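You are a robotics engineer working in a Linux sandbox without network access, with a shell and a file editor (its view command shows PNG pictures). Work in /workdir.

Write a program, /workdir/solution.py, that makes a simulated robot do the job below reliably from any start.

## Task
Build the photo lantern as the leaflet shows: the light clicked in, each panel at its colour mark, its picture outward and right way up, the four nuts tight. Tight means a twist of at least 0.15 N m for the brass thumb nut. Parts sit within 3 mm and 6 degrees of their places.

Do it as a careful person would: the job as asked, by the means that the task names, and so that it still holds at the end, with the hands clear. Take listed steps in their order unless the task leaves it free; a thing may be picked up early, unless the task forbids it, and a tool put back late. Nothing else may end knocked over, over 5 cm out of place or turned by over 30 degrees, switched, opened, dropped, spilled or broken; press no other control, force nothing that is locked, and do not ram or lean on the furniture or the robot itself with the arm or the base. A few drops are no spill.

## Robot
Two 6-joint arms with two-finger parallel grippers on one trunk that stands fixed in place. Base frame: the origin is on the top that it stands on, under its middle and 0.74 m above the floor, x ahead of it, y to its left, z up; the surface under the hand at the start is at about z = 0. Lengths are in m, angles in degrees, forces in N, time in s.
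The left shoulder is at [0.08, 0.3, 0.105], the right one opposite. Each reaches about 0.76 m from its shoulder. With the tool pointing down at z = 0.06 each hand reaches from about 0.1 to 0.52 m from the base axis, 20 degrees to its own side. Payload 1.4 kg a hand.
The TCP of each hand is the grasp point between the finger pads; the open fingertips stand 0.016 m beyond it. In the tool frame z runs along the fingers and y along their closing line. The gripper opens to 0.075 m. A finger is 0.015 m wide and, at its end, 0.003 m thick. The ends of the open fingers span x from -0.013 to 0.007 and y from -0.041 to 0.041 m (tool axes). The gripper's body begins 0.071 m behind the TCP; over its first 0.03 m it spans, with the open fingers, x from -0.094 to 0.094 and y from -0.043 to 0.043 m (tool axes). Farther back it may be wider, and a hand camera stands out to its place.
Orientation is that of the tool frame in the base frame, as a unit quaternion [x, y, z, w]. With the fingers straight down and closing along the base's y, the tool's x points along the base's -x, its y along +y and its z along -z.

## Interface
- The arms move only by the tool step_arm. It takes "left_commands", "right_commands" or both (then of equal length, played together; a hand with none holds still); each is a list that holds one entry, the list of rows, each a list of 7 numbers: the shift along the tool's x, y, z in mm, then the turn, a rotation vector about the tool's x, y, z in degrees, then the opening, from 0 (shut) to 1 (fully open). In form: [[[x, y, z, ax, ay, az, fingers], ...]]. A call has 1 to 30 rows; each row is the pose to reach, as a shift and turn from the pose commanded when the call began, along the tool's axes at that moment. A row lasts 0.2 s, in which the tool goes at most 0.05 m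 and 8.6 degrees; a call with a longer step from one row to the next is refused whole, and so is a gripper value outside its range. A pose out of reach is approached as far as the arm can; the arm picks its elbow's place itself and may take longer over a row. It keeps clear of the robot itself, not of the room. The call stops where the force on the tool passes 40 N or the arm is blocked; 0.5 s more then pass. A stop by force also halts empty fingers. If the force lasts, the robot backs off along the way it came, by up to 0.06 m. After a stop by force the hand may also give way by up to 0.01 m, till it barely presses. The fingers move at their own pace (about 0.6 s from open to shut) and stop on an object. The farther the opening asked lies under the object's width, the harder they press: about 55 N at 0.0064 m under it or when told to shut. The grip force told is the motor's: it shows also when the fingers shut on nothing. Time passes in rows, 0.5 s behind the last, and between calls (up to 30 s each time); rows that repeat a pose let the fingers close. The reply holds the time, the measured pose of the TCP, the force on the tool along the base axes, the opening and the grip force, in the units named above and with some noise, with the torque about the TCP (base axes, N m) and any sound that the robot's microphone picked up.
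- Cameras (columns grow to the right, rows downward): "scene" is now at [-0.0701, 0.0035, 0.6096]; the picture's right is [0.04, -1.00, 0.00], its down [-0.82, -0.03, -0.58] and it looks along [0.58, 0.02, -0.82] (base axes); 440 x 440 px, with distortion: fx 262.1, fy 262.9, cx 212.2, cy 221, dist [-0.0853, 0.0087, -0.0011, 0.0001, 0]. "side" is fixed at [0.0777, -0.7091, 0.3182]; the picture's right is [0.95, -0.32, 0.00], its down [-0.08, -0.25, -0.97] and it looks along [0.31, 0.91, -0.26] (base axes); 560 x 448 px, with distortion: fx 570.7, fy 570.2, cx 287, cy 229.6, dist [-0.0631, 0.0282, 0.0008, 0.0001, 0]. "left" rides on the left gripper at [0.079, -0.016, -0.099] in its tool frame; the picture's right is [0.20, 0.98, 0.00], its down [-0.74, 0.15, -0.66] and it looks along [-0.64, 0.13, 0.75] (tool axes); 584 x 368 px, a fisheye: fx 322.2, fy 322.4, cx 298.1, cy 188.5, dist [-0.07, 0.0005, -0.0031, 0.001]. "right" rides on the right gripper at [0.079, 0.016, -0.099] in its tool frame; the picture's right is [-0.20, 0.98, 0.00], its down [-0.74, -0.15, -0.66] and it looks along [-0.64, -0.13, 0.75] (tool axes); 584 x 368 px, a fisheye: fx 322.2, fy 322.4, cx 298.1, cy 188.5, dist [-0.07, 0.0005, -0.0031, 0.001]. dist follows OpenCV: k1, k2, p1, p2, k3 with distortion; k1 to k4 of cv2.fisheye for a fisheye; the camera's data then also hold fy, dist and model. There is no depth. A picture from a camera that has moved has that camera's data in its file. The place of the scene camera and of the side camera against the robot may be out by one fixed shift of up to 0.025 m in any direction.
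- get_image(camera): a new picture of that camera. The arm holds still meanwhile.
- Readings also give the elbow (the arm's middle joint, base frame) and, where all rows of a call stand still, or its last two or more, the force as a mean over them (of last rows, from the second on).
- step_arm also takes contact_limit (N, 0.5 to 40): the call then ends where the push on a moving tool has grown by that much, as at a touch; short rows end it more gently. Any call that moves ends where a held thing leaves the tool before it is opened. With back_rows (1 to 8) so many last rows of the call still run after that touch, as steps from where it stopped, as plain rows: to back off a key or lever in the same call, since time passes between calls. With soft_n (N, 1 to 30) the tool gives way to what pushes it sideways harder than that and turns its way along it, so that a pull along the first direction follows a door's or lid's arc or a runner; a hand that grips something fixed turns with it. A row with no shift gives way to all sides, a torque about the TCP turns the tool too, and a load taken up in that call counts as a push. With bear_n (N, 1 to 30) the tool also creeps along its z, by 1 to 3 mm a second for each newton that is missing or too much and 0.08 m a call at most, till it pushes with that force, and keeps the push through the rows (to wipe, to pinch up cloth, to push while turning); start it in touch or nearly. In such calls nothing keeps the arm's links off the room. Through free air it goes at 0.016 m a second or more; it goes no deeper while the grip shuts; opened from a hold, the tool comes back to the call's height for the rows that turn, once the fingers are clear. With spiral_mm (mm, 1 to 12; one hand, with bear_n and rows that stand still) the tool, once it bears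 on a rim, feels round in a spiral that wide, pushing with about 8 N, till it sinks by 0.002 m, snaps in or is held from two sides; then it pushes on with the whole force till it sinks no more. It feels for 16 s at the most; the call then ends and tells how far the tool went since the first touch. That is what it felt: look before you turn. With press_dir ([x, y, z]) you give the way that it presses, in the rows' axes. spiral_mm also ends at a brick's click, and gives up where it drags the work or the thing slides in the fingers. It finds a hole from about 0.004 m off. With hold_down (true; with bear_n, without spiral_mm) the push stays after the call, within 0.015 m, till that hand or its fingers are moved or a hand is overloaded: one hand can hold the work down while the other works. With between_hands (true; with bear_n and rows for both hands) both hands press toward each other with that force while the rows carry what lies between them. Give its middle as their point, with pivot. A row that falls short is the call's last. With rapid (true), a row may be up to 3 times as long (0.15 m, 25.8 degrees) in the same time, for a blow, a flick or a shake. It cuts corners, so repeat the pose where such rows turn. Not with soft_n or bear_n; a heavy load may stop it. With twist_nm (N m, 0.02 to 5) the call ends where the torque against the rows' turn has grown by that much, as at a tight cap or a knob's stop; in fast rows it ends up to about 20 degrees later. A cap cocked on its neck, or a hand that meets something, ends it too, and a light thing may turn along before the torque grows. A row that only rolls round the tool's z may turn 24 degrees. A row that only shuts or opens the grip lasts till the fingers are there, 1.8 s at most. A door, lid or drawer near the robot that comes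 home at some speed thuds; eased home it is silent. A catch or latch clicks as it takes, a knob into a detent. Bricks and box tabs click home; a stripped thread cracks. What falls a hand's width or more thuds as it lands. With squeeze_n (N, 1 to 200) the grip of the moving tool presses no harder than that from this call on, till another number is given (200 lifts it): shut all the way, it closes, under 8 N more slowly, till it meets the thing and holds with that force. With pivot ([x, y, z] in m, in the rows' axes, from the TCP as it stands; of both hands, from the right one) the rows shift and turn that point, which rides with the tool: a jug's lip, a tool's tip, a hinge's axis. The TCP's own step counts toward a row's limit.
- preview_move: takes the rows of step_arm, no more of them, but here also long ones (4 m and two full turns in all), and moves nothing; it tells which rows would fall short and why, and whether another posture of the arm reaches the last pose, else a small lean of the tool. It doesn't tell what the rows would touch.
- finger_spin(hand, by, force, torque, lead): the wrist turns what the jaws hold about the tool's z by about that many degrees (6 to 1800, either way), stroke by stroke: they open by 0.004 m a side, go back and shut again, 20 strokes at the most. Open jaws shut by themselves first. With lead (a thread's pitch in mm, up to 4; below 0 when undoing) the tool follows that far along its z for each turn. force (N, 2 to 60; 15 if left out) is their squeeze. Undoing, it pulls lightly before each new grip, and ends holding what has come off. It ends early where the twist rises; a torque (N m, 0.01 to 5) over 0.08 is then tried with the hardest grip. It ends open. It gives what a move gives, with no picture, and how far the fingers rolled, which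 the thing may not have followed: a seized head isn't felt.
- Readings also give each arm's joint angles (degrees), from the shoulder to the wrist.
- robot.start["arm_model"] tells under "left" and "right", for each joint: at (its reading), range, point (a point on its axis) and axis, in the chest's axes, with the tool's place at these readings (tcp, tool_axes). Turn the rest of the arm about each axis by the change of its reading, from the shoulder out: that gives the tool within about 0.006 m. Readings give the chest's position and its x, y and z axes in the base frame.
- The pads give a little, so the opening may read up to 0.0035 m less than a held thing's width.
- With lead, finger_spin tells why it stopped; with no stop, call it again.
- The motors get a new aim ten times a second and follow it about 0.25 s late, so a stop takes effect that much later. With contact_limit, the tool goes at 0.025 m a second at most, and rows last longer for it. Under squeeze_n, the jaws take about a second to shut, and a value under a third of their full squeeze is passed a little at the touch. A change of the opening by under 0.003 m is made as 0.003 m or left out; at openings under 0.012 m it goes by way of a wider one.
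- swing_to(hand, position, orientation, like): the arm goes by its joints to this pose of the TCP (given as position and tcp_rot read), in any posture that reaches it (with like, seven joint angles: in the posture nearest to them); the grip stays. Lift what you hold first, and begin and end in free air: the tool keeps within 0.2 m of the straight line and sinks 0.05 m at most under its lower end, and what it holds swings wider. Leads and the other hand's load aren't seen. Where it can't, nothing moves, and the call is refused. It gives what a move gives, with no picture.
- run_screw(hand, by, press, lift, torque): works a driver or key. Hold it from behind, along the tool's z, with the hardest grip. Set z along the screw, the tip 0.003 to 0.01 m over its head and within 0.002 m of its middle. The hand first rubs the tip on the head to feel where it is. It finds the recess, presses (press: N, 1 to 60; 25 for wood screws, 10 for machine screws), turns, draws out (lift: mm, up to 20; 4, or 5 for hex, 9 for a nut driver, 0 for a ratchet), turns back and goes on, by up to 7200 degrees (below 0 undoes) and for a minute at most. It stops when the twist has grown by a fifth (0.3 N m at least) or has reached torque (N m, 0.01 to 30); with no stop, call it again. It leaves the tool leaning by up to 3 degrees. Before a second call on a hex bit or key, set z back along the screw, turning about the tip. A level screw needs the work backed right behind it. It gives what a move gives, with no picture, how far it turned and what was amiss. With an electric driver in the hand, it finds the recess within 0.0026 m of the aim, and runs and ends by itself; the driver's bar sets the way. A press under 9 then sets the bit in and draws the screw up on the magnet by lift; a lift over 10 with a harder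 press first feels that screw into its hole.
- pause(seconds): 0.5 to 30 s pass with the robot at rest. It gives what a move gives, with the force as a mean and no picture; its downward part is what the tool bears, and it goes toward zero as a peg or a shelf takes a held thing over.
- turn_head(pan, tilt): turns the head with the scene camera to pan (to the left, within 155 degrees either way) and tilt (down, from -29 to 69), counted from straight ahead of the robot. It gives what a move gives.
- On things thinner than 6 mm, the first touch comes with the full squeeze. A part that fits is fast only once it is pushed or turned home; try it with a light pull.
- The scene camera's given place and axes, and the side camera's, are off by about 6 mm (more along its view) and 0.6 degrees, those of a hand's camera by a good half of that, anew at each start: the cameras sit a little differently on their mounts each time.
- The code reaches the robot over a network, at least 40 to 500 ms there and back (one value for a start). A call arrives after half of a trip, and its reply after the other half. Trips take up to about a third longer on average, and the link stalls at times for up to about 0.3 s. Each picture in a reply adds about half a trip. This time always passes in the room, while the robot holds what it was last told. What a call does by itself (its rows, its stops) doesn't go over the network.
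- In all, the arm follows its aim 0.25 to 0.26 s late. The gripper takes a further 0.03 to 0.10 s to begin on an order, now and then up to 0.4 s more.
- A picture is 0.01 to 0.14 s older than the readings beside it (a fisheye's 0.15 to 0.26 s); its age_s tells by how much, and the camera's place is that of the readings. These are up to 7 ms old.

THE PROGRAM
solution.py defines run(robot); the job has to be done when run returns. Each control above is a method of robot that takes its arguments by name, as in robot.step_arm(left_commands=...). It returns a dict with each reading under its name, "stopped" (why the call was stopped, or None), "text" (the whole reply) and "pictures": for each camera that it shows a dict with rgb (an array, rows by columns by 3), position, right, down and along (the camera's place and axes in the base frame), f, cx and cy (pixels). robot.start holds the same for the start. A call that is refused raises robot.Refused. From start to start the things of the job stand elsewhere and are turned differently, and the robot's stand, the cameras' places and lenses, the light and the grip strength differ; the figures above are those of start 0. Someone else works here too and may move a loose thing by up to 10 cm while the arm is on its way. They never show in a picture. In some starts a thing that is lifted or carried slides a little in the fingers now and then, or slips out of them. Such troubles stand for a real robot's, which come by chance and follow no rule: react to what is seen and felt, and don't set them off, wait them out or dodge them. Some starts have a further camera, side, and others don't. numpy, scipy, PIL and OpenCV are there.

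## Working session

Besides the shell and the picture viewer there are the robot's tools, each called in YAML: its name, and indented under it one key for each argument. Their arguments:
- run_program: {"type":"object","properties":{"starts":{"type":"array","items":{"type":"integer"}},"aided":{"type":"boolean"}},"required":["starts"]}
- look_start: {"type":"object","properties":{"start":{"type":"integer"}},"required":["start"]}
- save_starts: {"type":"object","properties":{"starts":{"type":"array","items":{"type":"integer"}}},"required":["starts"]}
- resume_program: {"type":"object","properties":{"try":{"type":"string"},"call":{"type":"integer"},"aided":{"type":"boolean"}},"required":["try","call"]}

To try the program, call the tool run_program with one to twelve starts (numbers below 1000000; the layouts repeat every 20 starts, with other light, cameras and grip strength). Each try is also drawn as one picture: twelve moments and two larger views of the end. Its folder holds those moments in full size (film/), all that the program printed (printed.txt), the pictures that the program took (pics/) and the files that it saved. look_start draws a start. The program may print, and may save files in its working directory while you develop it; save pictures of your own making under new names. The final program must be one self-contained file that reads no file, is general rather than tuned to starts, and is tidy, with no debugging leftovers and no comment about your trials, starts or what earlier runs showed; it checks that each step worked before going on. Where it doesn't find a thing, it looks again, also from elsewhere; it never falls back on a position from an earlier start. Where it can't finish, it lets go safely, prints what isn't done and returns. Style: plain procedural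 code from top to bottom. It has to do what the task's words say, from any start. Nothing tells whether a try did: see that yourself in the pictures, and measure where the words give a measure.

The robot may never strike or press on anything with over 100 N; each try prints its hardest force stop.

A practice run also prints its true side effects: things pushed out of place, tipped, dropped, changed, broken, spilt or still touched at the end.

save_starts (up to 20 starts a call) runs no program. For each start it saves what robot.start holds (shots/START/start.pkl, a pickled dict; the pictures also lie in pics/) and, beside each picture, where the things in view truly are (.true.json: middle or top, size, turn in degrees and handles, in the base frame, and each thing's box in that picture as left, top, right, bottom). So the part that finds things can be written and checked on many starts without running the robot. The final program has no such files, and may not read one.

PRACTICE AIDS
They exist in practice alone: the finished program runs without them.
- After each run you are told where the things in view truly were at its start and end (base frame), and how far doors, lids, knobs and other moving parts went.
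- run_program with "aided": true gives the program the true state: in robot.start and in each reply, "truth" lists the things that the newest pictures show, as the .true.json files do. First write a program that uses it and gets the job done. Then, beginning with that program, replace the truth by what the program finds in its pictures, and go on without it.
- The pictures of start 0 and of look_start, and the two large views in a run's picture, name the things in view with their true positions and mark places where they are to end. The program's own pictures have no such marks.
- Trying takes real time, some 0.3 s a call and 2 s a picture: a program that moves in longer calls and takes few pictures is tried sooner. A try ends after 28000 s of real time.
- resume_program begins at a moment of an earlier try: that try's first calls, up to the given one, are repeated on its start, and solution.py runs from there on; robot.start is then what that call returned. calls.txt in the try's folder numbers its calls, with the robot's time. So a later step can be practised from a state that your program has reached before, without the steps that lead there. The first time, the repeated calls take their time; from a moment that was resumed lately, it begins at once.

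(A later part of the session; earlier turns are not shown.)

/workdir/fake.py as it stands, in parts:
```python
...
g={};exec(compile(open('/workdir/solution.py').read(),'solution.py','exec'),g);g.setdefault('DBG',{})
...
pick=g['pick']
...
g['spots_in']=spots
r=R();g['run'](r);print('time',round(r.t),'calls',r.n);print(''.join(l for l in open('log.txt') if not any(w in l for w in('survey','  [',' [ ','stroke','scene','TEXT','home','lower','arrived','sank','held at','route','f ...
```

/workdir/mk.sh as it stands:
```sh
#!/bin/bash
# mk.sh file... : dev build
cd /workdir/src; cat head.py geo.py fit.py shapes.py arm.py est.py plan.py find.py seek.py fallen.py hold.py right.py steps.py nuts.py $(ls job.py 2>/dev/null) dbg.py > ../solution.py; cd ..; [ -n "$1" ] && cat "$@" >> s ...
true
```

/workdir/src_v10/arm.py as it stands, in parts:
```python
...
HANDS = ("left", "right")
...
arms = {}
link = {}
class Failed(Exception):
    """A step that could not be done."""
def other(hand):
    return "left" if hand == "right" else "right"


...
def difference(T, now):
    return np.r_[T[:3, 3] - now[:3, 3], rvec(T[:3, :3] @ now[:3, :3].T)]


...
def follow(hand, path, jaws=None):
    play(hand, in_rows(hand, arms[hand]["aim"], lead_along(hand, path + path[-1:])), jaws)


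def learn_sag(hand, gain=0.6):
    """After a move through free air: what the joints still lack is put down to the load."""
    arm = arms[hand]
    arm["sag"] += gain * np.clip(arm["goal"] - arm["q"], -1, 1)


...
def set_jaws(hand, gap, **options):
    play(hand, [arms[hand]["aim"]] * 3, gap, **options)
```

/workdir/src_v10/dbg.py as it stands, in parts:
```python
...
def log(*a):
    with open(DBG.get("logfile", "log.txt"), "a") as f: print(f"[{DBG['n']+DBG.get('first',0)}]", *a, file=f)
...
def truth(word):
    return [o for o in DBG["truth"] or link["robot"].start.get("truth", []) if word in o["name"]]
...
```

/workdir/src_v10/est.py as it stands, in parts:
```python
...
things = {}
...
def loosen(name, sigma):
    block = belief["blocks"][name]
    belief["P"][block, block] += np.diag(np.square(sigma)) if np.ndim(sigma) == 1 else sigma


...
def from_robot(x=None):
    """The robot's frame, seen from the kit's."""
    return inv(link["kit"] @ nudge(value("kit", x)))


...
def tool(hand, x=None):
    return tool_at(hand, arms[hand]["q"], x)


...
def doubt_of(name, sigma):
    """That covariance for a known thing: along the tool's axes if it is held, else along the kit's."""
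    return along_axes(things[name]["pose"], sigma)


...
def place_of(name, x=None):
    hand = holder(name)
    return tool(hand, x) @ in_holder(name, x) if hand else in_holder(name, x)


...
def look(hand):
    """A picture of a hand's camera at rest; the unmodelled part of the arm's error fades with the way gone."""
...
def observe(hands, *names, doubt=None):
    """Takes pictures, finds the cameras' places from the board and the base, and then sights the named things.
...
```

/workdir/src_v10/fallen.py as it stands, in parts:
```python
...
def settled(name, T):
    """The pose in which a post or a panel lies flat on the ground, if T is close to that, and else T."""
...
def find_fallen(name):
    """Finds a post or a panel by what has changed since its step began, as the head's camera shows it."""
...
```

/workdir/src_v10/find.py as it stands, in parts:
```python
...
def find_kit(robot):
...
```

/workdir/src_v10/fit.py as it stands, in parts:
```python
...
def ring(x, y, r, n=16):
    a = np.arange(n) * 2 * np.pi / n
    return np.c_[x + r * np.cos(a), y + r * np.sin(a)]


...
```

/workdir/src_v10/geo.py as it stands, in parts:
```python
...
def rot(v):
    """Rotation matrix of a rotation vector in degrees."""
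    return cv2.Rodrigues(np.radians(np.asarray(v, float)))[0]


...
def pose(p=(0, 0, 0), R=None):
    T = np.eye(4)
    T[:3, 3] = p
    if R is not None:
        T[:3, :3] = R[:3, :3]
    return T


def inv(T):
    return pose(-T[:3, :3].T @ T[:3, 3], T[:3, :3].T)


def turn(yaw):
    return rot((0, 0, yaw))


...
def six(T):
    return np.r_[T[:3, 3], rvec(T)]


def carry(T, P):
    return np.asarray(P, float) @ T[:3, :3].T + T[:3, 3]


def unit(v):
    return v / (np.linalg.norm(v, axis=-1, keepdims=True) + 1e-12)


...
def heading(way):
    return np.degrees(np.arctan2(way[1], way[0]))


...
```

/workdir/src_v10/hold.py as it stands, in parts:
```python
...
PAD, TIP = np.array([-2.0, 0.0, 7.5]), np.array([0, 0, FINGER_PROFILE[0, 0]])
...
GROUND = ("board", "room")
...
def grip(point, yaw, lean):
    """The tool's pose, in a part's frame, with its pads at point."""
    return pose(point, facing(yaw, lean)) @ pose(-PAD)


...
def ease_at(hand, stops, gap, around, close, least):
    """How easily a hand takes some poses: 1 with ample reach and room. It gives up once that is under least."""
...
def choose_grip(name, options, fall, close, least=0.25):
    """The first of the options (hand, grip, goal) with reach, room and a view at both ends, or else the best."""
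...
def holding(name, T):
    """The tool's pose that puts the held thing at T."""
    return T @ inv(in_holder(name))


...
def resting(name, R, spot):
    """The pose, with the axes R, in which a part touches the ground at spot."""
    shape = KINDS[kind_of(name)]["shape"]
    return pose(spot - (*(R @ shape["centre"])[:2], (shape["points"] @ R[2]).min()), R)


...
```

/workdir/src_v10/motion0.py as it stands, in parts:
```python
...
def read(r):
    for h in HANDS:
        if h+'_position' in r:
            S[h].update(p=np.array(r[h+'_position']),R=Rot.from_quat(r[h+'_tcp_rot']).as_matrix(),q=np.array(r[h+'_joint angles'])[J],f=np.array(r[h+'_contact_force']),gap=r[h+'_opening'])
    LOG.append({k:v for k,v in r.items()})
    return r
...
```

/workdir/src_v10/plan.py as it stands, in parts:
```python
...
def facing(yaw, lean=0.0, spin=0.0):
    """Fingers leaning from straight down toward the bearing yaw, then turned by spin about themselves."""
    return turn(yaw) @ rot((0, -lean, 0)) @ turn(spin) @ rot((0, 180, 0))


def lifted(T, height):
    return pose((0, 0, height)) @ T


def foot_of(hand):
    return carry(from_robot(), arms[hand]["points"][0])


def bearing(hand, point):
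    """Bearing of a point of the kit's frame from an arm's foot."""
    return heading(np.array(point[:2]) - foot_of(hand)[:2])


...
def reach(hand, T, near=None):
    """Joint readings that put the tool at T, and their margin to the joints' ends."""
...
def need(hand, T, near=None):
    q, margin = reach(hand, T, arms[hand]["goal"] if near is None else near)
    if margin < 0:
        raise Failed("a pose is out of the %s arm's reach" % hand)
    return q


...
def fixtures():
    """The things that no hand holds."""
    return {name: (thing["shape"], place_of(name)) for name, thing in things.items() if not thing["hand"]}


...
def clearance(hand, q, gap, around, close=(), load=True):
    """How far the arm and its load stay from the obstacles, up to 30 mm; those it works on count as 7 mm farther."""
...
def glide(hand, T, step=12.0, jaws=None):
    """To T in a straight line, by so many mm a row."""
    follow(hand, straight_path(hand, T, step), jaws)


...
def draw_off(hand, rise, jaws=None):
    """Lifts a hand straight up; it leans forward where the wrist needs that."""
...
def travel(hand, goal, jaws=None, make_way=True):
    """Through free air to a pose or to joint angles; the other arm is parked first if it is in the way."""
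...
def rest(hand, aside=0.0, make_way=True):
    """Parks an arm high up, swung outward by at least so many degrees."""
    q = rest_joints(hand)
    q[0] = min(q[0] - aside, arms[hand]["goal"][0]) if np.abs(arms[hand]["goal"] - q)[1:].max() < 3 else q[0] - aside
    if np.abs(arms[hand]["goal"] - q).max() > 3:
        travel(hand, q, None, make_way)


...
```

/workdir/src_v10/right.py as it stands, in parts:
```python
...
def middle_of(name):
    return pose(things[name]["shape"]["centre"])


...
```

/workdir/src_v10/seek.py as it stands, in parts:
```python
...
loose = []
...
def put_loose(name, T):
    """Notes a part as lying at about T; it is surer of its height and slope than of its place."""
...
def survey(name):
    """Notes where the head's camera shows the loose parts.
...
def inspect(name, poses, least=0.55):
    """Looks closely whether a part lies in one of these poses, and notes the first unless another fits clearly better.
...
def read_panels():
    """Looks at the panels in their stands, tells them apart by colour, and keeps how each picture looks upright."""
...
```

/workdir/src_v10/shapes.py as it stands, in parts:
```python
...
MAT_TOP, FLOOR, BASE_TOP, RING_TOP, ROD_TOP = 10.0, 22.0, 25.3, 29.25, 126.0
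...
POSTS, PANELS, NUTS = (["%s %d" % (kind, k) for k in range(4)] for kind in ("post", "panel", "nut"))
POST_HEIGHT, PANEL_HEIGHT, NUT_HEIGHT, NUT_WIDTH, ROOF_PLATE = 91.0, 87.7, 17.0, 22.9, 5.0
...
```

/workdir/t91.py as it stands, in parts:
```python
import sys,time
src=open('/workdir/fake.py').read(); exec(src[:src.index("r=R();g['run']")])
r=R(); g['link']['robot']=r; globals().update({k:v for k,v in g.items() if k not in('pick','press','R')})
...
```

```bash
cd /workdir && sed -n 1,100p src/seek.py; sed -n '/^def find_fallen/,$p' src/fallen.py; grep -n -A14 "^FINGER_PROFILE" src/shapes.py; sed -n '/^def panel_shape/,/^def /p' src/shapes.py; sed -n '/^def board_shape/,/^def /p' src/shapes.py; grep -A12 "^def facing" src/*.py | head -14
```

```text
# ---------------------------------------------------------------- finding the loose parts

# The parts that have no known place, as the pins and the stands are for the posts and the panels.
loose = []
# The spots at which the part now in work was thought to be, and then wasn't.
misled = []
# For each panel, the looks of its picture as it stood in its stand.
faces = {}
CELL, MAP_HEIGHT = 2.0, 16.0
MAP = np.stack(np.meshgrid(np.arange(-260, 240, CELL), np.arange(-470, 471, CELL), indexing="ij"), -1)


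def table_map(pic, T):
    """A picture with the kit at T in its camera, redrawn as a map of the table: red, green and blue."""
    image = sample(pic["rgb"], project(pic, carry(T, np.dstack([MAP, np.full(MAP.shape[:2], MAP_HEIGHT)]))))
    return cv2.split(image.astype(np.float32) + 6)


def shifted(image, x, y):
    return sample(image, np.indices(image.shape).transpose(1, 2, 0)[..., ::-1] + np.array([y, x]) / CELL)


def blob_score(image, radius, around):
    """How far round spots stand out from nearly all their surroundings."""
    outside = np.sort([shifted(cv2.GaussianBlur(image, (0, 0), 1.2), x, y) for x, y in ring(0, 0, around, 10)], 0)
    return cv2.GaussianBlur(image, (0, 0), radius / CELL / 2) - outside[-3]


def nut_score(red, green, blue):
    brass = (green - blue) / (green + blue) * np.clip((red / green - 1) * 8, 0, 1) * np.clip(green / red * 5 - 2, 0, 1)
    return blob_score(brass, 9, 20) / 0.16, 0 * red


def light_score(red, green, blue):
    white = np.log(np.minimum(green, blue))
    return blob_score(np.maximum(white, np.median(white[90:200, 80:390])), 17, 33) / 0.3, 0 * red


def roof_score(red, green, blue):
    """How well a brown square, at its best turn, stands out along its rim."""
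    brown = cv2.GaussianBlur(np.minimum((red - green) / (red + green), (green - blue) / (green + blue)), (0, 0), 1)
    scores = []
    for yaw in range(0, 90, 5):
        rim = [(R @ (54, y), R @ (66, y)) for R in (turn(yaw + k * 90)[:2, :2] for k in range(4)) for y in (-45, 0, 45)]
        total = sum(np.clip((shifted(brown, *a) - shifted(brown, *b)) / 0.05, -0.5, 1) for a, b in rim)
        scores.append(cv2.GaussianBlur(total / 7, (0, 0), 1.5))
    return np.max(scores, 0), np.argmax(scores, 0) * 5.0


# For each kind of loose part: its score, the height of what is seen of it, and its least distance to another.
LOOKS = {"roof": (roof_score, 6, 90), "light": (light_score, 19, 40), "nut": (nut_score, 13, 21)}
# The other ways in which they can rest: their slope, and the height of a point 10 mm above their foot.
RESTS = {"roof": ((8, 19), (16, 27), (0, 28)), "light": ((180, 14), (90, 22), (45, 22), (12, 14)),
         "nut": ((180, 7), (90, 11.4), (52.5, 10.9))}


def ground_at(kind, x, y, margin=0.0):
    """The height of what a kind of part would lie on: the table, the mat, the base or the roof."""
    middle = {"roof": MAT_TOP, "nut": MAT_TOP if "roof" in loose else ROOF_TOP}.get(kind, BASE_TOP)
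    on_mat = (abs(x - 22.2) < 135 + margin) & (abs(y) < 320 + margin)
    return np.where(np.maximum(abs(x), abs(y)) < 60 + margin, middle, MAT_TOP * on_mat)[()]


def ways_to_lie(kind, x, y, yaw):
    """The poses in which a part seen at x, y can rest, the usual one first."""
    lies = [pose((0, 0, height), turn(way) @ rot((0, slope, 0)) @ turn(yaw - way)) @ pose((0, 0, -10))
            for slope, height in ((0, 10), *RESTS.get(kind, ())) for way in range(0, 360 if slope % 180 else 1, 30)]
    levels = dict.fromkeys(ground_at(kind, x, y, margin) for margin in ((20,) if kind == "roof" else (0, 8, -8)))
    return [pose((x, y, z)) @ lie for lie in lies for z in levels]


def put_loose(name, T):
    """Notes a part as lying at about T; it is surer of its height and slope than of its place."""
    kind = kind_of(name)
    shape = KINDS[kind]["shape"]
    middle = shape["centre"] if KINDS[kind]["flat"] else (0, 0, 5 if kind == "roof" else 10)
    x, y, _ = carry(T, middle)
    uneven = ground_at(kind, x, y, shape["radius"] / 2) != ground_at(kind, x, y, -shape["radius"] / 2)
    leaning = tilt_of(T) > 25 and np.abs(T[2, :3]).max() < 0.99999 if KINDS[kind]["flat"] else 3 < tilt_of(T) < 25
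    slope = 4 if uneven or leaning else 0.4
    spin = 3 if kind in ("roof", "post", "panel") else 10 if abs(T[2, 2]) < 0.8 else 0.1
    put(name, T, along_axes(T, (4, 4, slope / 2, slope, slope, spin)), None, shape, middle)


def known_in(T):
    return {name: (thing["shape"], T @ place_of(name)) for name, thing in things.items() if name not in BOUNDS}


def spots_in(pic, T, kind):
    """The places (x, y, turn, score) at which a kind of part seems to lie, the likeliest first."""
    score_of, height, apart = LOOKS[kind]
    score, yaw = score_of(*table_map(pic, T))
    known, eye = known_in(T), inv(T)[:3, 3]
    twins = [part for name, part in known.items() if kind_of(name) == kind]
    spots = []
    while score.max() > 1 and len(spots) < 8:
        cell = np.unravel_index(score.argmax(), score.shape)
        way = (*MAP[cell], MAP_HEIGHT) - eye
        for level in (ROOF_TOP, BASE_TOP, MAT_TOP, 0):
            point = eye + way * (level + height - eye[2]) / way[2]
def find_fallen(name):
    """Finds a post or a panel by what has changed since its step began, as the head's camera shows it."""
    kind = kind_of(name)
    shape = KINDS[kind]["shape"]
    things.pop(name, None)
    pic, T, _ = survey(name)
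    before, start = link["before"]

    def view_of(pic, T):
        parts = blockers_for(pic["hand"]) if "hand" in pic else known_in(T)
        return pic, T, 1 - covered(pic, all_but(parts, "board", "base"))

    scene, old_place = view_of(pic, T), covered(pic, [(shape, T @ start)])
    changed = np.minimum(changes(pic, before), 1 - old_place)
    gate = np.maximum(changed, 0.65 * np.maximum(old_place, 1 - scene[2]))
    rows, columns = np.nonzero(gate > 0.6)
    ways, eye = rays(pic, np.c_[columns, rows]) @ T[:3, :3], inv(T)[:3, 3]
    spots = eye + ways * (30 - eye[2]) / ways[:, 2:]
    unexplained = (changed[rows, columns] > 0.8) & (np.abs(spots[:, 0] + 30) < 230) & (np.abs(spots[:, 1]) < 420)
    for _ in range(4):
        if unexplained.sum() > 15:
            target = carry(fallen_poses(kind, gate, ways[unexplained], [scene])[0], shape["centre"])
        else:
            target = carry(start, shape["centre"])
        off = np.linalg.norm(spots - target, axis=1)
        things.pop(name, None)
        views = [scene]
        for hand, aside in [(hand, aside) for aside in (0, 45, -45) for hand in nearest_hands(target)]:
            view = view_from(hand, target, aside) if len(views) < 4 else None
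            views += [view_of(*view)] if view else []
        poses = [settled(name, guess) for guess in fallen_poses(kind, gate, ways[off < off.min() + 65], views)]
        if inspect(name, [*poses, start], 0.6):
            return True
        if unexplained.sum() <= 15:
            break
        unexplained &= off > off.min() + 50
    return False


def locate(name, again):
    """Finds a part that isn't where it belongs: where it last was, or else anywhere."""
    stayed = again and name in things
    if stayed and things[name].get("fallen"):
        stayed = inspect(name, [settled(name, place_of(name))], 0.7)
    elif stayed:
        T = place_of(name)
        stayed = inspect(name, [lifted(T, height) for height in (0, 4, 8, 13)], 0.7)
        if not stayed:
            misled.append(np.r_[carry(T, (0, 0, 10))[:2], heading(T[:3, 0]), 0])
    if not stayed and not (find_loose if kind_of(name) in LOOKS else find_fallen)(name):
        things.pop(name, None)
        raise Failed("the %s wasn't found" % name)
    if kind_of(name) not in LOOKS:
        elsewhere = not stayed and np.abs(difference(place_of(name), link["before"][1])).max() > 20
        things[name]["fallen"] = things[name].get("fallen") or elsewhere or tilt_of(place_of(name)) > 12



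13:FINGER_PROFILE = np.array([(14.7, -5.5, -0.15, 2.8), (0.5, -18.7, 0, 5.3), (-12.5, -30.4, 0.75, 7.65),
14-                           (-29.5, -46.1, 1.85, 14.75), (-44.5, -60, 2.8, 21)])
15-FINGER_FRONT = 5.5
16-
17-
18-def board_shape():
19-    shape = new_shape()
20-    add_outline(shape, rect(22.2, 0, 132.7, 317.5), MAT_TOP, DARK, 15)
21-    add_outline(shape, rect(0, 0, 67.9, 67.9), 17.9, DARK, 7, FAR)
22-    add_outline(shape, rect(0, 0, 67.9, 67.9), MAT_TOP, DARK, 7, NEAR)
23-    add_block(shape, rect(0, 0, 67.9, 67.9), MAT_TOP, 17.9)
24-    add_block(shape, rect(22, 0, 135, 320), 0, MAT_TOP - 0.3)
25-    for x, y in STANDS:
26-        add_block(shape, rect(x, y, 8, 30), MAT_TOP, 24)
27-    for x, y in PINS:
def panel_shape():
    """Its picture faces along x."""
    shape = new_shape()
    add_box(shape, rect(0, 0, 1.45, 38.4), 0, PANEL_HEIGHT, ANY, 5)
    return shape


def roof_shape():
def board_shape():
    shape = new_shape()
    add_outline(shape, rect(22.2, 0, 132.7, 317.5), MAT_TOP, DARK, 15)
    add_outline(shape, rect(0, 0, 67.9, 67.9), 17.9, DARK, 7, FAR)
    add_outline(shape, rect(0, 0, 67.9, 67.9), MAT_TOP, DARK, 7, NEAR)
    add_block(shape, rect(0, 0, 67.9, 67.9), MAT_TOP, 17.9)
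    add_block(shape, rect(22, 0, 135, 320), 0, MAT_TOP - 0.3)
    for x, y in STANDS:
        add_block(shape, rect(x, y, 8, 30), MAT_TOP, 24)
    for x, y in PINS:
        add_block(shape, rect(x, y, 2, 2), MAT_TOP, 28)
    return shape


def room_shape():
src/plan.py:def facing(yaw, lean=0.0, spin=0.0):
src/plan.py-    """Fingers leaning from straight down toward the bearing yaw, then turned by spin about themselves."""
src/plan.py-    return turn(yaw) @ rot((0, -lean, 0)) @ turn(spin) @ rot((0, 180, 0))
src/plan.py-
src/plan.py-
src/plan.py-def lifted(T, height):
src/plan.py-    return pose((0, 0, height)) @ T
src/plan.py-
src/plan.py-
src/plan.py-def foot_of(hand):
src/plan.py-    return carry(from_robot(), arms[hand]["points"][0])
src/plan.py-
src/plan.py-
```

```bash
cd /workdir && grep -n "PANEL_HEIGHT\b.*=" src/shapes.py | head -3; grep -A10 "^KINDS" src/*.py | cut -c1-220; cat > t92.py <<'E'
import sys,time
src=open('/workdir/fake.py').read(); exec(src[:src.index("r=R();g['run']")])
r=R(); g['link']['robot']=r; globals().update({k:v for k,v in g.items() if k not in('pick','press','R')})
find_kit(r); read_panels()
name=PANELS[2]
print(carry(inv(from_robot()),(0,0,0)).round())
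def scoop(spot,yaw,tip):
    # fingers point along yaw, tip deg below horizontal
    out=[]
    for spin in (90,-90):
        R=facing(yaw,90-tip,spin)
        out.append(pose(spot,R)@pose(-PAD))
    return out
del things[name]
around=fixtures()
for edge,pts in (('near',[((-125,y),0) for y in (-260,-200,-150,-100,-50,0,50,100,160,220)]),('right',[((x,-332),90) for x in (-60,0)])):
  for (x,y),y0 in pts:
    row=[]
    for tip in (30,45,55):
      s=''
      for dy in (-45,-20,0,20,45):
        best=0
        for hand in HANDS:
            for T in scoop(np.array([x,y,19.]),y0+dy,tip):
                best=max(best,ease_at(hand,[T,T@pose((0,0,-35))],19,around,GROUND,0))
        s+='%d'%min(9,int(best*10))
      row.append(s)
    print(edge,x,y,row)
E
./mk.sh; for l in 0 1 8 4; do OMP_NUM_THREADS=1 python3 t92.py $l 1 > /tmp/s$l.txt 2>&1 & [ $l = 1 ] && wait; done; wait; paste /tmp/s0.txt /tmp/s1.txt; paste /tmp/s8.txt /tmp/s4.txt
```

```text
11:POST_HEIGHT, PANEL_HEIGHT, NUT_HEIGHT, NUT_WIDTH, ROOF_PLATE = 91.0, 87.7, 17.0, 22.9, 5.0
src/shapes.py:KINDS = {
src/shapes.py-    "light": dict(shape=light_shape(), grip=15.5, width=44.0, flat=False, spare=14.0, rise=35.0,
src/shapes.py-                  doubt=(3, 3, 0.2, 0.2, 0.2, 0.1), seat=(0.5, 0.5, 1, 1.5, 1.5, 0.1)),
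src/shapes.py-    "post": dict(shape=post_shape(), grip=45.5, width=20.0, flat=True, spare=14.0, rise=45.0,
src/shapes.py-                 doubt=(1, 1, 0.2, 0.3, 0.3, 2), seat=(0.6, 0.6, 0.5, 0.4, 0.4, 2)),
src/shapes.py-    "panel": dict(shape=panel_shape(), grip=70.0, width=3.0, flat=True, spare=14.0, rise=32.0,
src/shapes.py-                  doubt=(1, 1.5, 0.2, 0.2, 1.5, 1), seat=(0.5, 0.6, 1, 0.2, 0.3, 0.5)),
src/shapes.py-    "roof": dict(shape=roof_shape(), grip=29.0, width=20.0, flat=False, spare=14.0, rise=35.0,
src/shapes.py-                 doubt=(2, 2, 1, 1, 1, 2), seat=(0.8, 0.8, 1, 0.5, 0.5, 0.8)),
src/shapes.py-    "nut": dict(shape=nut_shape(), grip=12.0, width=NUT_WIDTH, flat=False, spare=10.0, rise=30.0,
src/shapes.py-                doubt=(2, 2, 0.3, 0.3, 0.3, 1), seat=(0.5, 0.5, 1.5, 0.7, 0.7, 0.1))}
[333.  30.   0.]	[283.  30.   0.]
near -125 -260 ['00000', '00000', '00000']	near -125 -260 ['00000', '00000', '00000']
near -125 -200 ['90000', '90000', '90008']	near -125 -200 ['00000', '00000', '90000']
near -125 -150 ['90000', '90007', '99009']	near -125 -150 ['00000', '00000', '90000']
near -125 -100 ['00000', '90009', '99009']	near -125 -100 ['00000', '00005', '00007']
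near -125 -50 ['00006', '90009', '95099']	near -125 -50 ['00000', '00000', '00000']
near -125 0 ['30000', '90009', '99089']	near -125 0 ['00000', '00000', '00000']
near -125 50 ['00004', '90009', '91099']	near -125 50 ['00000', '00000', '90002']
near -125 100 ['00009', '10009', '90099']	near -125 100 ['00000', '00000', '00009']
near -125 160 ['00009', '00009', '00007']	near -125 160 ['00000', '00000', '00007']
near -125 220 ['00000', '00000', '00000']	near -125 220 ['00000', '00000', '00000']
right -60 -332 ['09600', '09970', '19995']	right -60 -332 ['00800', '00690', '00099']
right 0 -332 ['99000', '99900', '99960']	right 0 -332 ['09500', '09950', '69964']
[333.  80.   0.]	[333. -20.   0.]
near -125 -260 ['90000', '90000', '90002']	near -125 -260 ['00000', '00000', '00000']
near -125 -200 ['90000', '90007', '99009']	near -125 -200 ['00000', '00000', '00000']
near -125 -150 ['00000', '90009', '99009']	near -125 -150 ['90000', '90000', '90008']
near -125 -100 ['00006', '90009', '95099']	near -125 -100 ['90000', '90007', '99009']
near -125 -50 ['30000', '90009', '99089']	near -125 -50 ['00000', '90009', '99009']
near -125 0 ['00004', '90009', '91099']	near -125 0 ['00006', '90009', '95099']
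near -125 50 ['00009', '10009', '90099']	near -125 50 ['30000', '90009', '99089']
near -125 100 ['00009', '00009', '20009']	near -125 100 ['00004', '90009', '91099']
near -125 160 ['00000', '00000', '00000']	near -125 160 ['00009', '00009', '90099']
near -125 220 ['00000', '00000', '00000']	near -125 220 ['00009', '00004', '00000']
right -60 -332 ['00910', '00990', '94999']	right -60 -332 ['19000', '29900', '69990']
right 0 -332 ['99900', '99990', '99960']	right 0 -332 ['99000', '99800', '99910']
```

```bash
cd /workdir && cat src/dbg.py && sed -n '/^def play/,$p' src/arm.py | head -120; sed -n '/^def settled/,/^def /p' src/fallen.py
```

```text
import pickle, os, time
np.set_printoptions(suppress=True, linewidth=220, precision=2)
DBG = {"n": 0, "last": None, "truth": None, "time": 0}
def log(*a):
    with open(DBG.get("logfile", "log.txt"), "a") as f: print(f"[{DBG['n']+DBG.get('first',0)}]", *a, file=f)
def log_reply(hand, reply):
    extra = [l for l in reply["text"].split("\n") if l and not l.startswith(("time", "left_", "right_", "chest", "head", "left joints", "right joints"))]
    if extra: log("   TEXT", extra)
def log_pic(pic):
    pic["n"] = DBG["n"] + DBG.get("first", 0)
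def log_sight(name, views, z, L, share, count, good):
    if not DBG.get("mute"): log("   sight", "".join(v[0]["hand"][0] for v in views), name, "ok" if good else "BAD", f"{share:.2f} {count} z2={z@z:.1f}", (L @ z)[:6].round(1))
    for view in views:
        if "hook" in DBG: DBG["hook"](view[0], name, view, z, good)
def truth(word):
    return [o for o in DBG["truth"] or link["robot"].start.get("truth", []) if word in o["name"]]
def nut_truth():
    return [(o['centre'][2], o.get('yaw'), o.get('tilt')) for o in truth('nut') if o['centre'][2] > .09] + [(o['centre'][:2], o['yaw']) for o in truth('lantern base')]
def log_stroke(hand, n):
    A, r = arms[hand], DBG["last"]
    u = np.linalg.solve(jacobian(hand, A["q"], PAD), (0, 0, 0, 0, 0, 1.0)); lag = A["aim"] - A["sag"] - A["q"]
    log("   stroke", n, "tz", A["torque"][2], "work %.2f" % (lag * STIFFNESS @ u), "lag6 %.2f" % lag[5], "F", A["force"], r[hand + "_gripper_force"], "gap %.1f" % A["gap"], [o.get('yaw') for o in truth('nut') if o['centre'][2] > .09])
def after_tight(*a): pass
def dev_steps(steps): return steps
class Recorder:
    def __init__(s, robot):
        s.r = robot; s.start = robot.start; s.Refused = robot.Refused
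        if "hook" not in DBG: pickle.dump(dict(robot.start), open("log.pkl", "wb"))
    def __getattr__(s, k):
        def call(**kw):
            r = getattr(s.r, k)(**kw); DBG["n"] += 1
            if "time" in r: DBG["last"] = r; DBG["time"] = r["time"]
            if r.get("truth"): DBG["truth"] = r["truth"]
            if "hook" not in DBG:
                with open("log.pkl", "ab") as f: pickle.dump((k, kw, r), f)
            return r
        return call
def checkpoint(tag):
    log("CHECKPOINT", tag, "t", DBG["time"], "cpu %.0f" % time.process_time(), time.strftime("%H:%M"))
    if "hook" in DBG: return
    pickle.dump(dict(faces=faces, loose=loose, arms=arms, belief=belief, things=things, link={k: v for k, v in link.items() if k not in ("robot", "reply")}, n=DBG["n"] + DBG.get("first", 0)), open(f"cp_{tag}.pkl", "wb"))
def restore(robot, path):
    c = pickle.load(open(path, "rb")); arms.update(c["arms"]); belief.update(c["belief"]); things.update(c["things"]); link.update(c["link"]); loose[:] = c.get("loose", []); faces.update(c.get("faces", {})); link["robot"] = robot; DBG["first"] = c["n"]
main = run
def run(robot):
    rec = Recorder(robot); link["robot"] = rec
    try: main(rec); log("FINISHED", DBG["time"])
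    except BaseException as e:
        import traceback; log(traceback.format_exc()); print("ENDED", repr(e)[:200])
def play(hand, aims, jaws=None, **options):
    """Sends joint aims as rows, with one opening (mm) or one for each row."""
    arm = arms[hand]
    jaws = np.broadcast_to(arm["jaws"] if jaws is None else jaws, len(aims))
    while len(aims):
        back = inv(chain(hand, arm["aim"])[0])
        moves = np.array([six(back @ chain(hand, q)[0]) for q in aims[:30]])
        turns = np.r_[np.linalg.norm(np.diff(moves[:, 3:], axis=0), axis=1), np.inf]
        n = 1 + np.argmax(turns > (25 if options.get("rapid") else 8.5))
        part, aims, gaps, jaws = aims[:n], aims[n:], jaws[:n], jaws[n:]
        rows = np.c_[moves[:n], np.clip(gaps / OPEN, 0, 1)].tolist()
        try:
            reply = link["robot"].step_arm(**{hand + "_commands": [rows]}, **options)
        except link["robot"].Refused as reason:
            arm["goal"] = arm["aim"] - arm["sag"]
            raise Failed("a move of the %s arm was refused: %s" % (hand, reason))
        held_back = arm["aim"] - arm["q"]
        held_back -= np.clip(held_back, -3 * FRICTION, 3 * FRICTION)
        for q in part[:-1]:
            note_joints(hand, np.clip(arm["q"], q - held_back - FRICTION, q - held_back + FRICTION))
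        note_reply(reply)
        arm["aim"], arm["jaws"] = np.array(part[-1]), gaps[-1]
        log_reply(hand, reply)  #DBG
        if reply["stopped"] or "out of reach" in reply["text"]:
            take_up_aim(hand)
            raise Failed("the %s arm was stopped: %s" % (hand, reply["stopped"] or "out of reach"))


def in_rows(hand, start, aims, shift=40.0, spin=7.5):
    """The aims, with others put between them wherever a step is too long for one row."""
    rows, before = [], chain(hand, start)[0]
    for q in aims:
        after = chain(hand, q)[0]
        step = difference(after, before)
        n = int(max(np.linalg.norm(step[:3]) / shift, np.linalg.norm(step[3:]) / spin)) + 1
        rows += list(np.linspace(start, q, n + 1)[1:])
        start, before = q, after
    return rows


def lead_along(hand, path):
    """Aims that take the joints along a path, leading each by its play and by what friction and load hold it back."""
    arm = arms[hand]
    last = arm["goal"]
    lead = np.clip(arm["aim"] - last - arm["sag"], -FRICTION, FRICTION)
    trail = first_trail = arm["slack"] - arm["q"]
    aims = []
    for q in path:
        lead = np.clip(lead + 2 * (q - last), -FRICTION, FRICTION)
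        trail = np.clip(trail - 2 * (q - last), -BACKLASH, BACKLASH)
        arm["goal"], last = q + first_trail - trail, q
        aims.append(np.clip(arm["goal"] + lead + arm["sag"], arm["limits"][:, 0] + 0.3, arm["limits"][:, 1] - 0.3))
    return aims


def follow(hand, path, jaws=None):
    play(hand, in_rows(hand, arms[hand]["aim"], lead_along(hand, path + path[-1:])), jaws)


def learn_sag(hand, gain=0.6):
    """After a move through free air: what the joints still lack is put down to the load."""
    arm = arms[hand]
    arm["sag"] += gain * np.clip(arm["goal"] - arm["q"], -1, 1)


def falls_short(hand, aims, gap):
    """Asks the robot which of these joint aims, 30 at most, it wouldn't reach, as its own body is in the way."""
    back = inv(chain(hand, arms[hand]["aim"])[0])
    rows = np.array([[*six(back @ chain(hand, q)[0]), np.clip(gap / OPEN, 0, 1)] for q in aims])
    try:
        text = link["robot"].preview_move(**{hand + "_commands": [rows.tolist()]})["text"]
    except link["robot"].Refused:
        return []
    if "would meet" in text: log("   preview", text[:150])  #DBG
    return [int(row) - 1 for row in re.findall(r"\d+", text.split("(")[0]) if "would meet" in text]


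def set_jaws(hand, gap, **options):
    play(hand, [arms[hand]["aim"]] * 3, gap, **options)


def settled(name, T):
    """The pose in which a post or a panel lies flat on the ground, if T is close to that, and else T."""
    shape = KINDS[kind_of(name)]["shape"]
    k = np.abs(T[2, :2]).argmax()
    x, y, _ = carry(T, shape["centre"])
    R = swing(T[:3, k] * np.sign(T[2, k]), (0, 0, 1)) @ T[:3, :3]
    flat = resting(name, R, np.array([x, y, ground_at(kind_of(name), x, y)]))
    core = shape["points"] * (0, name in PANELS, 1)
    return flat if np.abs(carry(flat, core) - carry(T, core))[:, 2].max() < 6 else T


def find_fallen(name):
```

```bash
cd /workdir && cat > src/exp44.py <<'E'
# flat panel experiments
def on_tiptoe(point, R, y=0.0, press=2.5):
    return pose(point + (0, 0, np.abs(R[2, :2]) @ (5.5, 2.8) - press), R) @ pose(-TIP - (0, y, 0))
def ptruth(): return [((carry(from_robot(),np.array(o['centre'])*1000)).round().tolist(),o.get('tilt'),o.get('yaw')) for o in truth('green')]
def others(*n): return {k:v for k,v in fixtures().items() if k not in n and k not in GROUND}
def arrive(hand,name,T_of,gap):
    doubt = doubt_of(name, (2, 2, 0.3, 0.3, 0.3, 2))
    rest(other(hand),40)
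    travel(hand,lifted(T_of(),35),gap); loosen(name,doubt)
    if not observe([hand], name, doubt=doubt * 4): log('not seen')
    glide(hand,lifted(T_of(),12),7); learn_sag(hand,0.8); observe([hand], name, doubt=doubt)
    glide(hand,lifted(T_of(),5),3); glide(hand,T_of(),2)
    log('down',difference(tool(hand),T_of()),arms[hand]['force'],ptruth())
def corner_pinch(name,front,squeeze):
    def T_of(sy,sz,lean):
        M=place_of(name)@middle_of(name); inward=-unit(M[:3,:3]@(0,sy,sz)*(1,1,0))
        point=carry(M,(0,sy*38.4,sz*43.85))+inward*9; point[2]=MAT_TOP
        return on_tiptoe(point,facing(heading(inward)+180*front,lean))
    opts=[(ease_at('left',[T_of(sy,sz,lean),lifted(T_of(sy,sz,lean),35)],44,others(name),(),0),sy,sz,lean) for sy in(1,-1) for sz in (1,-1) for lean in ((0,6) if front else (30,38))]
    e,*o=max(opts,key=lambda o:o[0]); log('PINCH',front,squeeze,e,o)
    if e<.3: return
    arrive('left',name,lambda:T_of(*o),44)
    set_jaws('left',0,squeeze_n=squeeze); look('left'); log('GAP',arms['left']['gap'],ptruth())
    set_jaws('left',0); look('left'); log('GAP',arms['left']['gap'],ptruth())
    if arms['left']['gap']>6:
        T=tool('left'); draw_off('left',30); look('left'); log('GAP up',arms['left']['gap'],ptruth()); 
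        set_jaws('left',0,squeeze_n=200); look('left'); log('GAP hard',arms['left']['gap'],ptruth()); glide('left',T,5)
    set_jaws('left',50,squeeze_n=200); draw_off('left',50)
def refind(name):
    if not inspect(name,[settled(name,pose((x,y,0))@place_of(name)) for x,y in [(0,0),*ring(0,0,10,6)]],0.6):
        if not find_fallen(name): raise Failed('not found')
    log('FOUND',ptruth(),six(place_of(name)@middle_of(name)))
def drag(name,to,press):
    R=facing(bearing('left',place_of(name)[:3,3]),12)
    T_of=lambda: on_tiptoe(carry(place_of(name),things[name]['shape']['centre'])+(0,0,1.5),R,0,press)
    log('DRAG',press); arrive('left',name,T_of,0)
    way=np.r_[to-carry(place_of(name),things[name]['shape']['centre'])[:2],0]
    glide('left',pose(way)@T_of(),4); look('left'); log('dragged',way,difference(tool('left'),pose(way)@T_of()),arms['left']['force'],ptruth())
    draw_off('left',50); put_loose(name,pose(way)@place_of(name))
def lever(name,gap,roll,push,top,deep):
    M=place_of(name)@middle_of(name); length=76.8 if abs(M[1,1])>abs(M[1,2]) else PANEL_HEIGHT
    hinge=pose((M[0,3],67.9,MAT_TOP),turn(90)); start=M[1,3]-67.9+length/2+12
    def path_of(side,lean):
        R = hinge[:3, :3] @ rot((0, roll, 0)) @ facing(90 * side, lean)
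        angles = np.linspace(0, top, 18)
        radii = length - push - deep * np.clip((angles - 40) / (top-40), 0, 1)
        points = [(start, 0, 0), *(rot((0, -a, 0))[:, 0] * r+(3*np.sin(np.radians(a)),0,0) for a, r in zip(angles, radii))]
        return [on_tiptoe(point, R, -side * gap / 2) for point in carry(hinge, points)]
    opts=[(ease_at('left',[path_of(s,l)[n] for n in (0,1,10,-1)],gap,others(name),(),0),s,l) for s in (1,-1) for l in (15,25,5)]
    e,*o=max(opts,key=lambda o:o[0]); log('LEVER',gap,roll,push,top,deep,e,o,length)
    if e<.2: return
    hand='left'; path=path_of(*o); arrive(hand,name,lambda:path[0],gap)
    glide(hand,path[1],3); look(hand); log('pushed',difference(tool(hand),path[1]),arms[hand]['force'],ptruth())
    for part in (path[2:5],path[5:9],path[9:13],path[13:16],path[16:]):
        follow(hand,[need(hand,T) for T in part]); look(hand); log('arc',difference(tool(hand),part[-1])[:3],arms[hand]['force'],ptruth())
    set_jaws(hand,0); look(hand); log('GAP',arms[hand]['gap'],ptruth())
    if arms[hand]['gap']>1:
        T=tool(hand); draw_off(hand,20); look(hand); log('GAP up',arms[hand]['gap'],ptruth()); glide(hand,T,5); glide(hand,pose((0,22,-8))@T,4)
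    set_jaws(hand,60); draw_off(hand,50)
def main(robot):
    find_kit(robot); loose.extend(["light","roof",*NUTS]); read_panels(); name=PANELS[2]
    link["before"]=(survey(name)[0],place_of(name))
    hand,G,_=choose_grip(name,[('right',grip((0,0,PANEL_HEIGHT-16),yaw,24),lifted(place_of(name),30)) for yaw in (90,-90)],20,())
    pick(hand,name,G)
    spot=np.array([10.,145,MAT_TOP]); T=pose(spot,place_of(name)[:3,:3]@rot((0,22*np.sign(-place_of(name)[0,0]),0)))
    travel(hand,holding(name,lifted(T,25))); glide(hand,holding(name,lifted(T,3)),5); set_jaws(hand,60); draw_off(hand,90); del things[name]
    find_fallen(name); log('FOUND',ptruth(),six(place_of(name)@middle_of(name)))
    plan=PLANS[int(foot_of('left')[0]>-250)]
    for f,*a in plan:
        try: f(name,*a); refind(name)
        except Failed as e:
            log('FAILED',e); draw_off('left',50)
            if name not in things: break
PLANS=[[(drag,np.array([-25,115]),4),(lever,24,6,4,68,6),(lever,24,15,4,68,10),(corner_pinch,1,200),(corner_pinch,0,200)],
       [(corner_pinch,1,12),(drag,np.array([-25,115]),3),(lever,24,0,4,68,6),(lever,24,-8,5,68,12)]]
E
./mk.sh src/exp44.py; cat > t93.py <<'E'
import sys,time
src=open('/workdir/fake.py').read(); exec(src[:src.index("r=R();g['run']")])
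r=R(); g['link']['robot']=r; globals().update({k:v for k,v in g.items() if k not in('pick','press','R')})
g['ptruth']=lambda:0
find_kit(r); read_panels(); name=PANELS[2]
put_loose(name,resting(name,turn(0)@rot((0,90,0)),np.array([-35,145,10.])))
for plan in PLANS:
  for f,*a in plan:
    try: f(name,*a)
    except Failed as e: print('FAILED',f.__name__,e)
print(''.join(l[:150] for l in open('log.txt') if any(w in l for w in ('PINCH','LEVER','DRAG'))))
E
for l in 1 7; do OMP_NUM_THREADS=1 python3 t93.py $l 1 2>&1 | tail -15; done
```

```text
[0] DRAG 4
[0] LEVER 24 6 4 68 6 1.0 [-1, 25] 76.8
[0] LEVER 24 15 4 68 10 1.0 [-1, 25] 76.8
[0] PINCH 1 200 -0.7520186064722141 [-1, -1, 0]
[0] PINCH 0 200 -0.6113827466561048 [1, 1, 30]
[0] PINCH 1 12 -0.7520186064722141 [-1, -1, 0]
[0] DRAG 3
[0] LEVER 24 0 4 68 6 0.44502979978466645 [-1, 25] 76.8
[0] LEVER 24 -8 5 68 12 -0.5876001253663782 [-1, 15] 76.8

[0] DRAG 4
[0] LEVER 24 6 4 68 6 1.0 [-1, 25] 76.8
[0] LEVER 24 15 4 68 10 1.0 [-1, 25] 76.8
[0] PINCH 1 200 -0.7520240624706562 [-1, -1, 0]
[0] PINCH 0 200 0.6219291675468486 [1, -1, 30]
[0] PINCH 1 12 -0.7520242690455805 [-1, -1, 0]
[0] DRAG 3
[0] LEVER 24 0 4 68 6 0.4450223641797366 [-1, 25] 76.8
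[0] LEVER 24 -8 5 68 12 -0.5875825061355084 [-1, 15] 76.8
```

```bash
cd /workdir && sed -i 's/for lean in ((0,6) if front else (30,38))/for lean in ((6,12,16) if front else (30,38))/; s/(lever,24,0,4,68,6),(lever,24,-8,5,68,12)/(lever,24,2,4,75,8),(lever,24,25,5,60,12)/' src/exp44.py && ./mk.sh src/exp44.py && sed -i 's/-35,145,10/-45,150,10/' t93.py; for l in 1 7 2; do OMP_NUM_THREADS=1 python3 t93.py $l 1 2>&1 | tail -15; done
```

```text
[0] DRAG 4
[0] LEVER 24 6 4 68 6 1.0 [-1, 25] 76.8
[0] LEVER 24 15 4 68 10 1.0 [-1, 25] 76.8
[0] PINCH 1 200 -0.7970711367874799 [-1, -1, 12]
[0] PINCH 0 200 -0.6113827467491489 [1, 1, 30]
[0] PINCH 1 12 -0.7970711367874799 [-1, -1, 12]
[0] DRAG 3
[0] LEVER 24 2 4 75 8 -0.0247285878905842 [-1, 15] 76.8
[0] LEVER 24 25 5 60 12 1.0 [-1, 25] 76.8

[0] DRAG 4
[0] LEVER 24 6 4 68 6 1.0 [-1, 25] 76.8
[0] LEVER 24 15 4 68 10 1.0 [-1, 25] 76.8
[0] PINCH 1 200 -0.7970692318578693 [-1, -1, 12]
[0] PINCH 0 200 0.6219291675454054 [1, -1, 30]
[0] PINCH 1 12 -0.7970707583330857 [-1, -1, 12]
[0] DRAG 3
[0] LEVER 24 2 4 75 8 -0.024722067457879762 [-1, 15] 76.8
[0] LEVER 24 25 5 60 12 1.0 [-1, 25] 76.8

[0] DRAG 4
[0] LEVER 24 6 4 68 6 1.0 [-1, 25] 76.8
[0] LEVER 24 15 4 68 10 1.0 [-1, 25] 76.8
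[0] PINCH 1 200 -0.7970710184183447 [-1, -1, 12]
[0] PINCH 0 200 -0.10579004873525832 [1, -1, 30]
[0] PINCH 1 12 -0.7970710184183447 [-1, -1, 12]
[0] DRAG 3
[0] LEVER 24 2 4 75 8 -0.024709595981454995 [-1, 15] 76.8
[0] LEVER 24 25 5 60 12 1.0 [-1, 25] 76.8
```

```bash
cd /workdir && cat > t94.py <<'E'
import sys,time
src=open('/workdir/fake.py').read(); exec(src[:src.index("r=R();g['run']")])
r=R(); g['link']['robot']=r; globals().update({k:v for k,v in g.items() if k not in('pick','press','R')})
find_kit(r); read_panels(); name=PANELS[2]
for x,y in ((-45,150),(-65,150),(-65,185)):
  put_loose(name,resting(name,turn(0)@rot((0,90,0)),np.array([x,y,10.])))
  for sy in (1,-1):
    for sz in (1,-1):
      for front,lean in ((1,6),(1,14),(0,30)):
        M=place_of(name)@middle_of(name); inward=-unit(M[:3,:3]@(0,sy,sz)*(1,1,0))
        point=carry(M,(0,sy*38.4,sz*43.85))+inward*9; point[2]=MAT_TOP
        T=on_tiptoe(point,facing(heading(inward)+180*front,lean)); q,m=reach('left',T)
        if m>0: print(x,y,point.round(),front,lean,round(m),round(reach('left',lifted(T,35))[1]),{k:round(c) for k,v in others(name).items() if (c:=clearance('left',q,44,{k:v}))<9})
E
OMP_NUM_THREADS=1 python3 t94.py 7 1
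```

```text
-45 150 [ -8. 182.  10.] 1 6 38 30 {'post 1': -10}
-45 150 [ -8. 182.  10.] 1 14 41 33 {'post 1': -7}
-45 150 [-82. 182.  10.] 0 30 24 31 {'base': -4, 'robot': -23, 'post 0': -4, 'post 1': -4, 'post 2': -4, 'post 3': -4, 'panel 0': -4, 'panel 1': -4, 'panel 3': -4}
-45 150 [ -8. 118.  10.] 1 6 39 32 {'base': 1}
-45 150 [ -8. 118.  10.] 1 14 49 40 {}
-45 150 [-82. 118.  10.] 1 6 27 27 {}
-45 150 [-82. 118.  10.] 1 14 21 21 {}
-45 150 [-82. 118.  10.] 0 30 21 21 {}
-65 150 [-28. 182.  10.] 1 6 39 30 {'post 1': -7}
-65 150 [-28. 182.  10.] 1 14 41 33 {'post 1': 1}
-65 150 [-102.  182.   10.] 0 30 21 29 {'base': -18, 'robot': -42, 'post 0': -18, 'post 1': -18, 'post 2': -18, 'post 3': -18, 'panel 0': -18, 'panel 1': -18, 'panel 3': -18}
-65 150 [-28. 118.  10.] 1 6 40 32 {}
-65 150 [-28. 118.  10.] 1 14 49 41 {}
-65 150 [-102.  118.   10.] 1 6 31 27 {}
-65 150 [-102.  118.   10.] 1 14 24 24 {}
-65 150 [-102.  118.   10.] 0 30 17 17 {}
-65 185 [-28. 217.  10.] 1 6 39 31 {'post 1': 1}
-65 185 [-28. 217.  10.] 1 14 43 34 {'post 1': 1}
-65 185 [-102.  217.   10.] 0 30 21 29 {'base': 0, 'robot': -29, 'post 0': 0, 'post 1': 0, 'post 2': 0, 'post 3': 0, 'panel 0': 0, 'panel 1': 0, 'panel 3': 0}
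-65 185 [-28. 153.  10.] 1 6 41 33 {'post 2': 1}
-65 185 [-28. 153.  10.] 1 14 49 40 {'post 2': 1}
-65 185 [-102.  153.   10.] 1 6 24 24 {}
-65 185 [-102.  153.   10.] 1 14 17 17 {}
-65 185 [-102.  153.   10.] 0 30 23 23 {}
```

```bash
cd /workdir && python3 - <<'E'
s=open('src/exp44.py').read()
s=s[:s.index('PLANS=[[')]+'''PLANS=[[(corner_pinch,1,200),(drag,np.array([-25,115]),4),(lever,24,6,4,68,6),(lever,24,15,4,68,10)],
       [(corner_pinch,1,12),(drag,np.array([-25,115]),3),(lever,24,25,5,60,12),(lever,24,4,4,70,12)]]
'''
open('src/exp44.py','w').write(s)
E
./mk.sh src/exp44.py; for l in 1 7; do OMP_NUM_THREADS=1 python3 t93.py $l 1 2>&1 | head -4; done
```

```text
[0] PINCH 1 200 1.0 [-1, 1, 12]
[0] DRAG 4
[0] LEVER 24 6 4 68 6 1.0 [-1, 25] 76.8
[0] LEVER 24 15 4 68 10 1.0 [-1, 25] 76.8
[0] PINCH 1 200 1.0 [-1, 1, 12]
[0] DRAG 4
[0] LEVER 24 6 4 68 6 1.0 [-1, 25] 76.8
[0] LEVER 24 15 4 68 10 1.0 [-1, 25] 76.8
```

run_program:
  starts: [1,7]
  aided: true

```text
start 1: the program ran to its end; ended at 314 s after 178 calls; force stops 0; side effects: none; picture: runs/033_start1/film.png
truly, at the start (base frame, m): lantern post middle [0.407, 0.18, 0.056], turned -90.0 degrees; red lantern panel middle [0.375, -0.23, 0.054], turned -90.0 degrees; lantern post middle [0.345, 0.18, 0.056], turned -90.0 degrees; yellow lantern panel middle [0.309, -0.122, 0.054], turned -90.0 degrees; lantern post middle [0.407, 0.25, 0.056], turned -90.0 degrees; green lantern panel middle [0.309, -0.23, 0.054], turned -90.0 degrees; lantern post middle [0.345, 0.25, 0.056], turned -90.0 degrees; blue lantern panel middle [0.375, -0.122, 0.054], turned -90.0 degrees; lantern roof middle [0.239, 0.308, 0.028], turned -66.0 degrees; lantern puck light middle [0.393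, -0.022, 0.023], turned -101.0 degrees; brass thumb nut middle [0.232, -0.075, 0.019], turned 100.0 degrees; brass thumb nut middle [0.209, -0.173, 0.019], turned 111.0 degrees; brass thumb nut middle [0.129, -0.197, 0.009], turned 71.0 degrees; brass thumb nut middle [0.217, -0.254, 0.019], turned -90.0 degrees; lantern base middle [0.283, 0.03, 0.068], turned -90.0 degrees; lantern kit board middle [0.305, 0.03, 0.013], turned -90.0 degrees
truly, at the end (base frame, m): lantern post middle [0.407, 0.18, 0.056], turned -90.0 degrees; red lantern panel middle [0.378, -0.23, 0.054], turned -90.0 degrees; lantern post middle [0.345, 0.18, 0.056], turned -89.0 degrees; yellow lantern panel middle [0.312, -0.122, 0.054], turned -90.0 degrees; lantern post middle [0.407, 0.25, 0.056], turned -90.0 degrees; green lantern panel middle [0.262, 0.176, 0.012], turned -96.0 degrees; lantern post middle [0.345, 0.25, 0.056], turned -90.0 degrees; blue lantern panel middle [0.378, -0.122, 0.054], turned -90.0 degrees; lantern roof middle [0.239, 0.308, 0.028], turned -66.0 degrees; lantern puck light middle [0.393, -0.022, 0.023], turned -101.0 degrees; brass thumb nut middle [0.232, -0.075, 0.019], turned 100.0 degrees; brass thumb nut middle [0.209, -0.173, 0.019], turned 111.0 degrees; brass thumb nut middle [0.129, -0.197, 0.009], turned 71.0 degrees; brass thumb nut middle [0.217, -0.254, 0.019], turned -90.0 degrees; lantern base middle [0.283, 0.03, 0.068], turned -90.0 degrees; lantern kit board middle [0.305, 0.03, 0.013], turned -90.0 degrees

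start 7: the program ran to its end; ended at 335 s after 205 calls; force stops 0; side effects: none; picture: runs/033_start7/film.png
truly, at the start (base frame, m): lantern post middle [0.457, 0.18, 0.056], turned -90.0 degrees; red lantern panel middle [0.425, -0.23, 0.054], turned -90.0 degrees; lantern post middle [0.395, 0.18, 0.056], turned -90.0 degrees; yellow lantern panel middle [0.359, -0.122, 0.054], turned -90.0 degrees; lantern post middle [0.457, 0.25, 0.056], turned -90.0 degrees; green lantern panel middle [0.359, -0.23, 0.054], turned -90.0 degrees; lantern post middle [0.395, 0.25, 0.056], turned -90.0 degrees; blue lantern panel middle [0.425, -0.122, 0.054], turned -90.0 degrees; lantern roof middle [0.288, 0.296, 0.028], turned -131.0 degrees; lantern puck light middle [0.452, -0.028, 0.023], turned 108.0 degrees; brass thumb nut middle [0.199, -0.07, 0.011], turned -83.0 degrees; brass thumb nut middle [0.241, -0.167, 0.019], turned 37.0 degrees; brass thumb nut middle [0.227, -0.212, 0.019], turned -168.0 degrees; brass thumb nut middle [0.284, -0.269, 0.019], turned -48.0 degrees; photo lantern leaflet middle [0.612, 0.103, 0.133], turned -88.0 degrees; lantern base middle [0.333, 0.03, 0.068], turned -90.0 degrees
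truly, at the end (base frame, m): lantern post middle [0.457, 0.18, 0.056], turned -90.0 degrees; red lantern panel middle [0.425, -0.23, 0.054], turned -90.0 degrees; lantern post middle [0.395, 0.18, 0.056], turned -90.0 degrees; yellow lantern panel middle [0.359, -0.122, 0.054], turned -90.0 degrees; lantern post middle [0.457, 0.25, 0.056], turned -90.0 degrees; green lantern panel middle [0.308, 0.149, 0.012], turned -89.0 degrees; lantern post middle [0.395, 0.25, 0.056], turned -90.0 degrees; blue lantern panel middle [0.425, -0.122, 0.054], turned -90.0 degrees; lantern roof middle [0.288, 0.296, 0.028], turned -131.0 degrees; lantern puck light middle [0.452, -0.028, 0.023], turned 108.0 degrees; brass thumb nut middle [0.199, -0.07, 0.011], turned -83.0 degrees; brass thumb nut middle [0.241, -0.167, 0.019], turned 37.0 degrees; brass thumb nut middle [0.227, -0.212, 0.019], turned -168.0 degrees; brass thumb nut middle [0.284, -0.269, 0.019], turned -49.0 degrees; lantern base middle [0.333, 0.03, 0.068], turned -90.0 degrees; lantern kit board middle [0.355, 0.03, 0.013], turned -90.0 degrees
```

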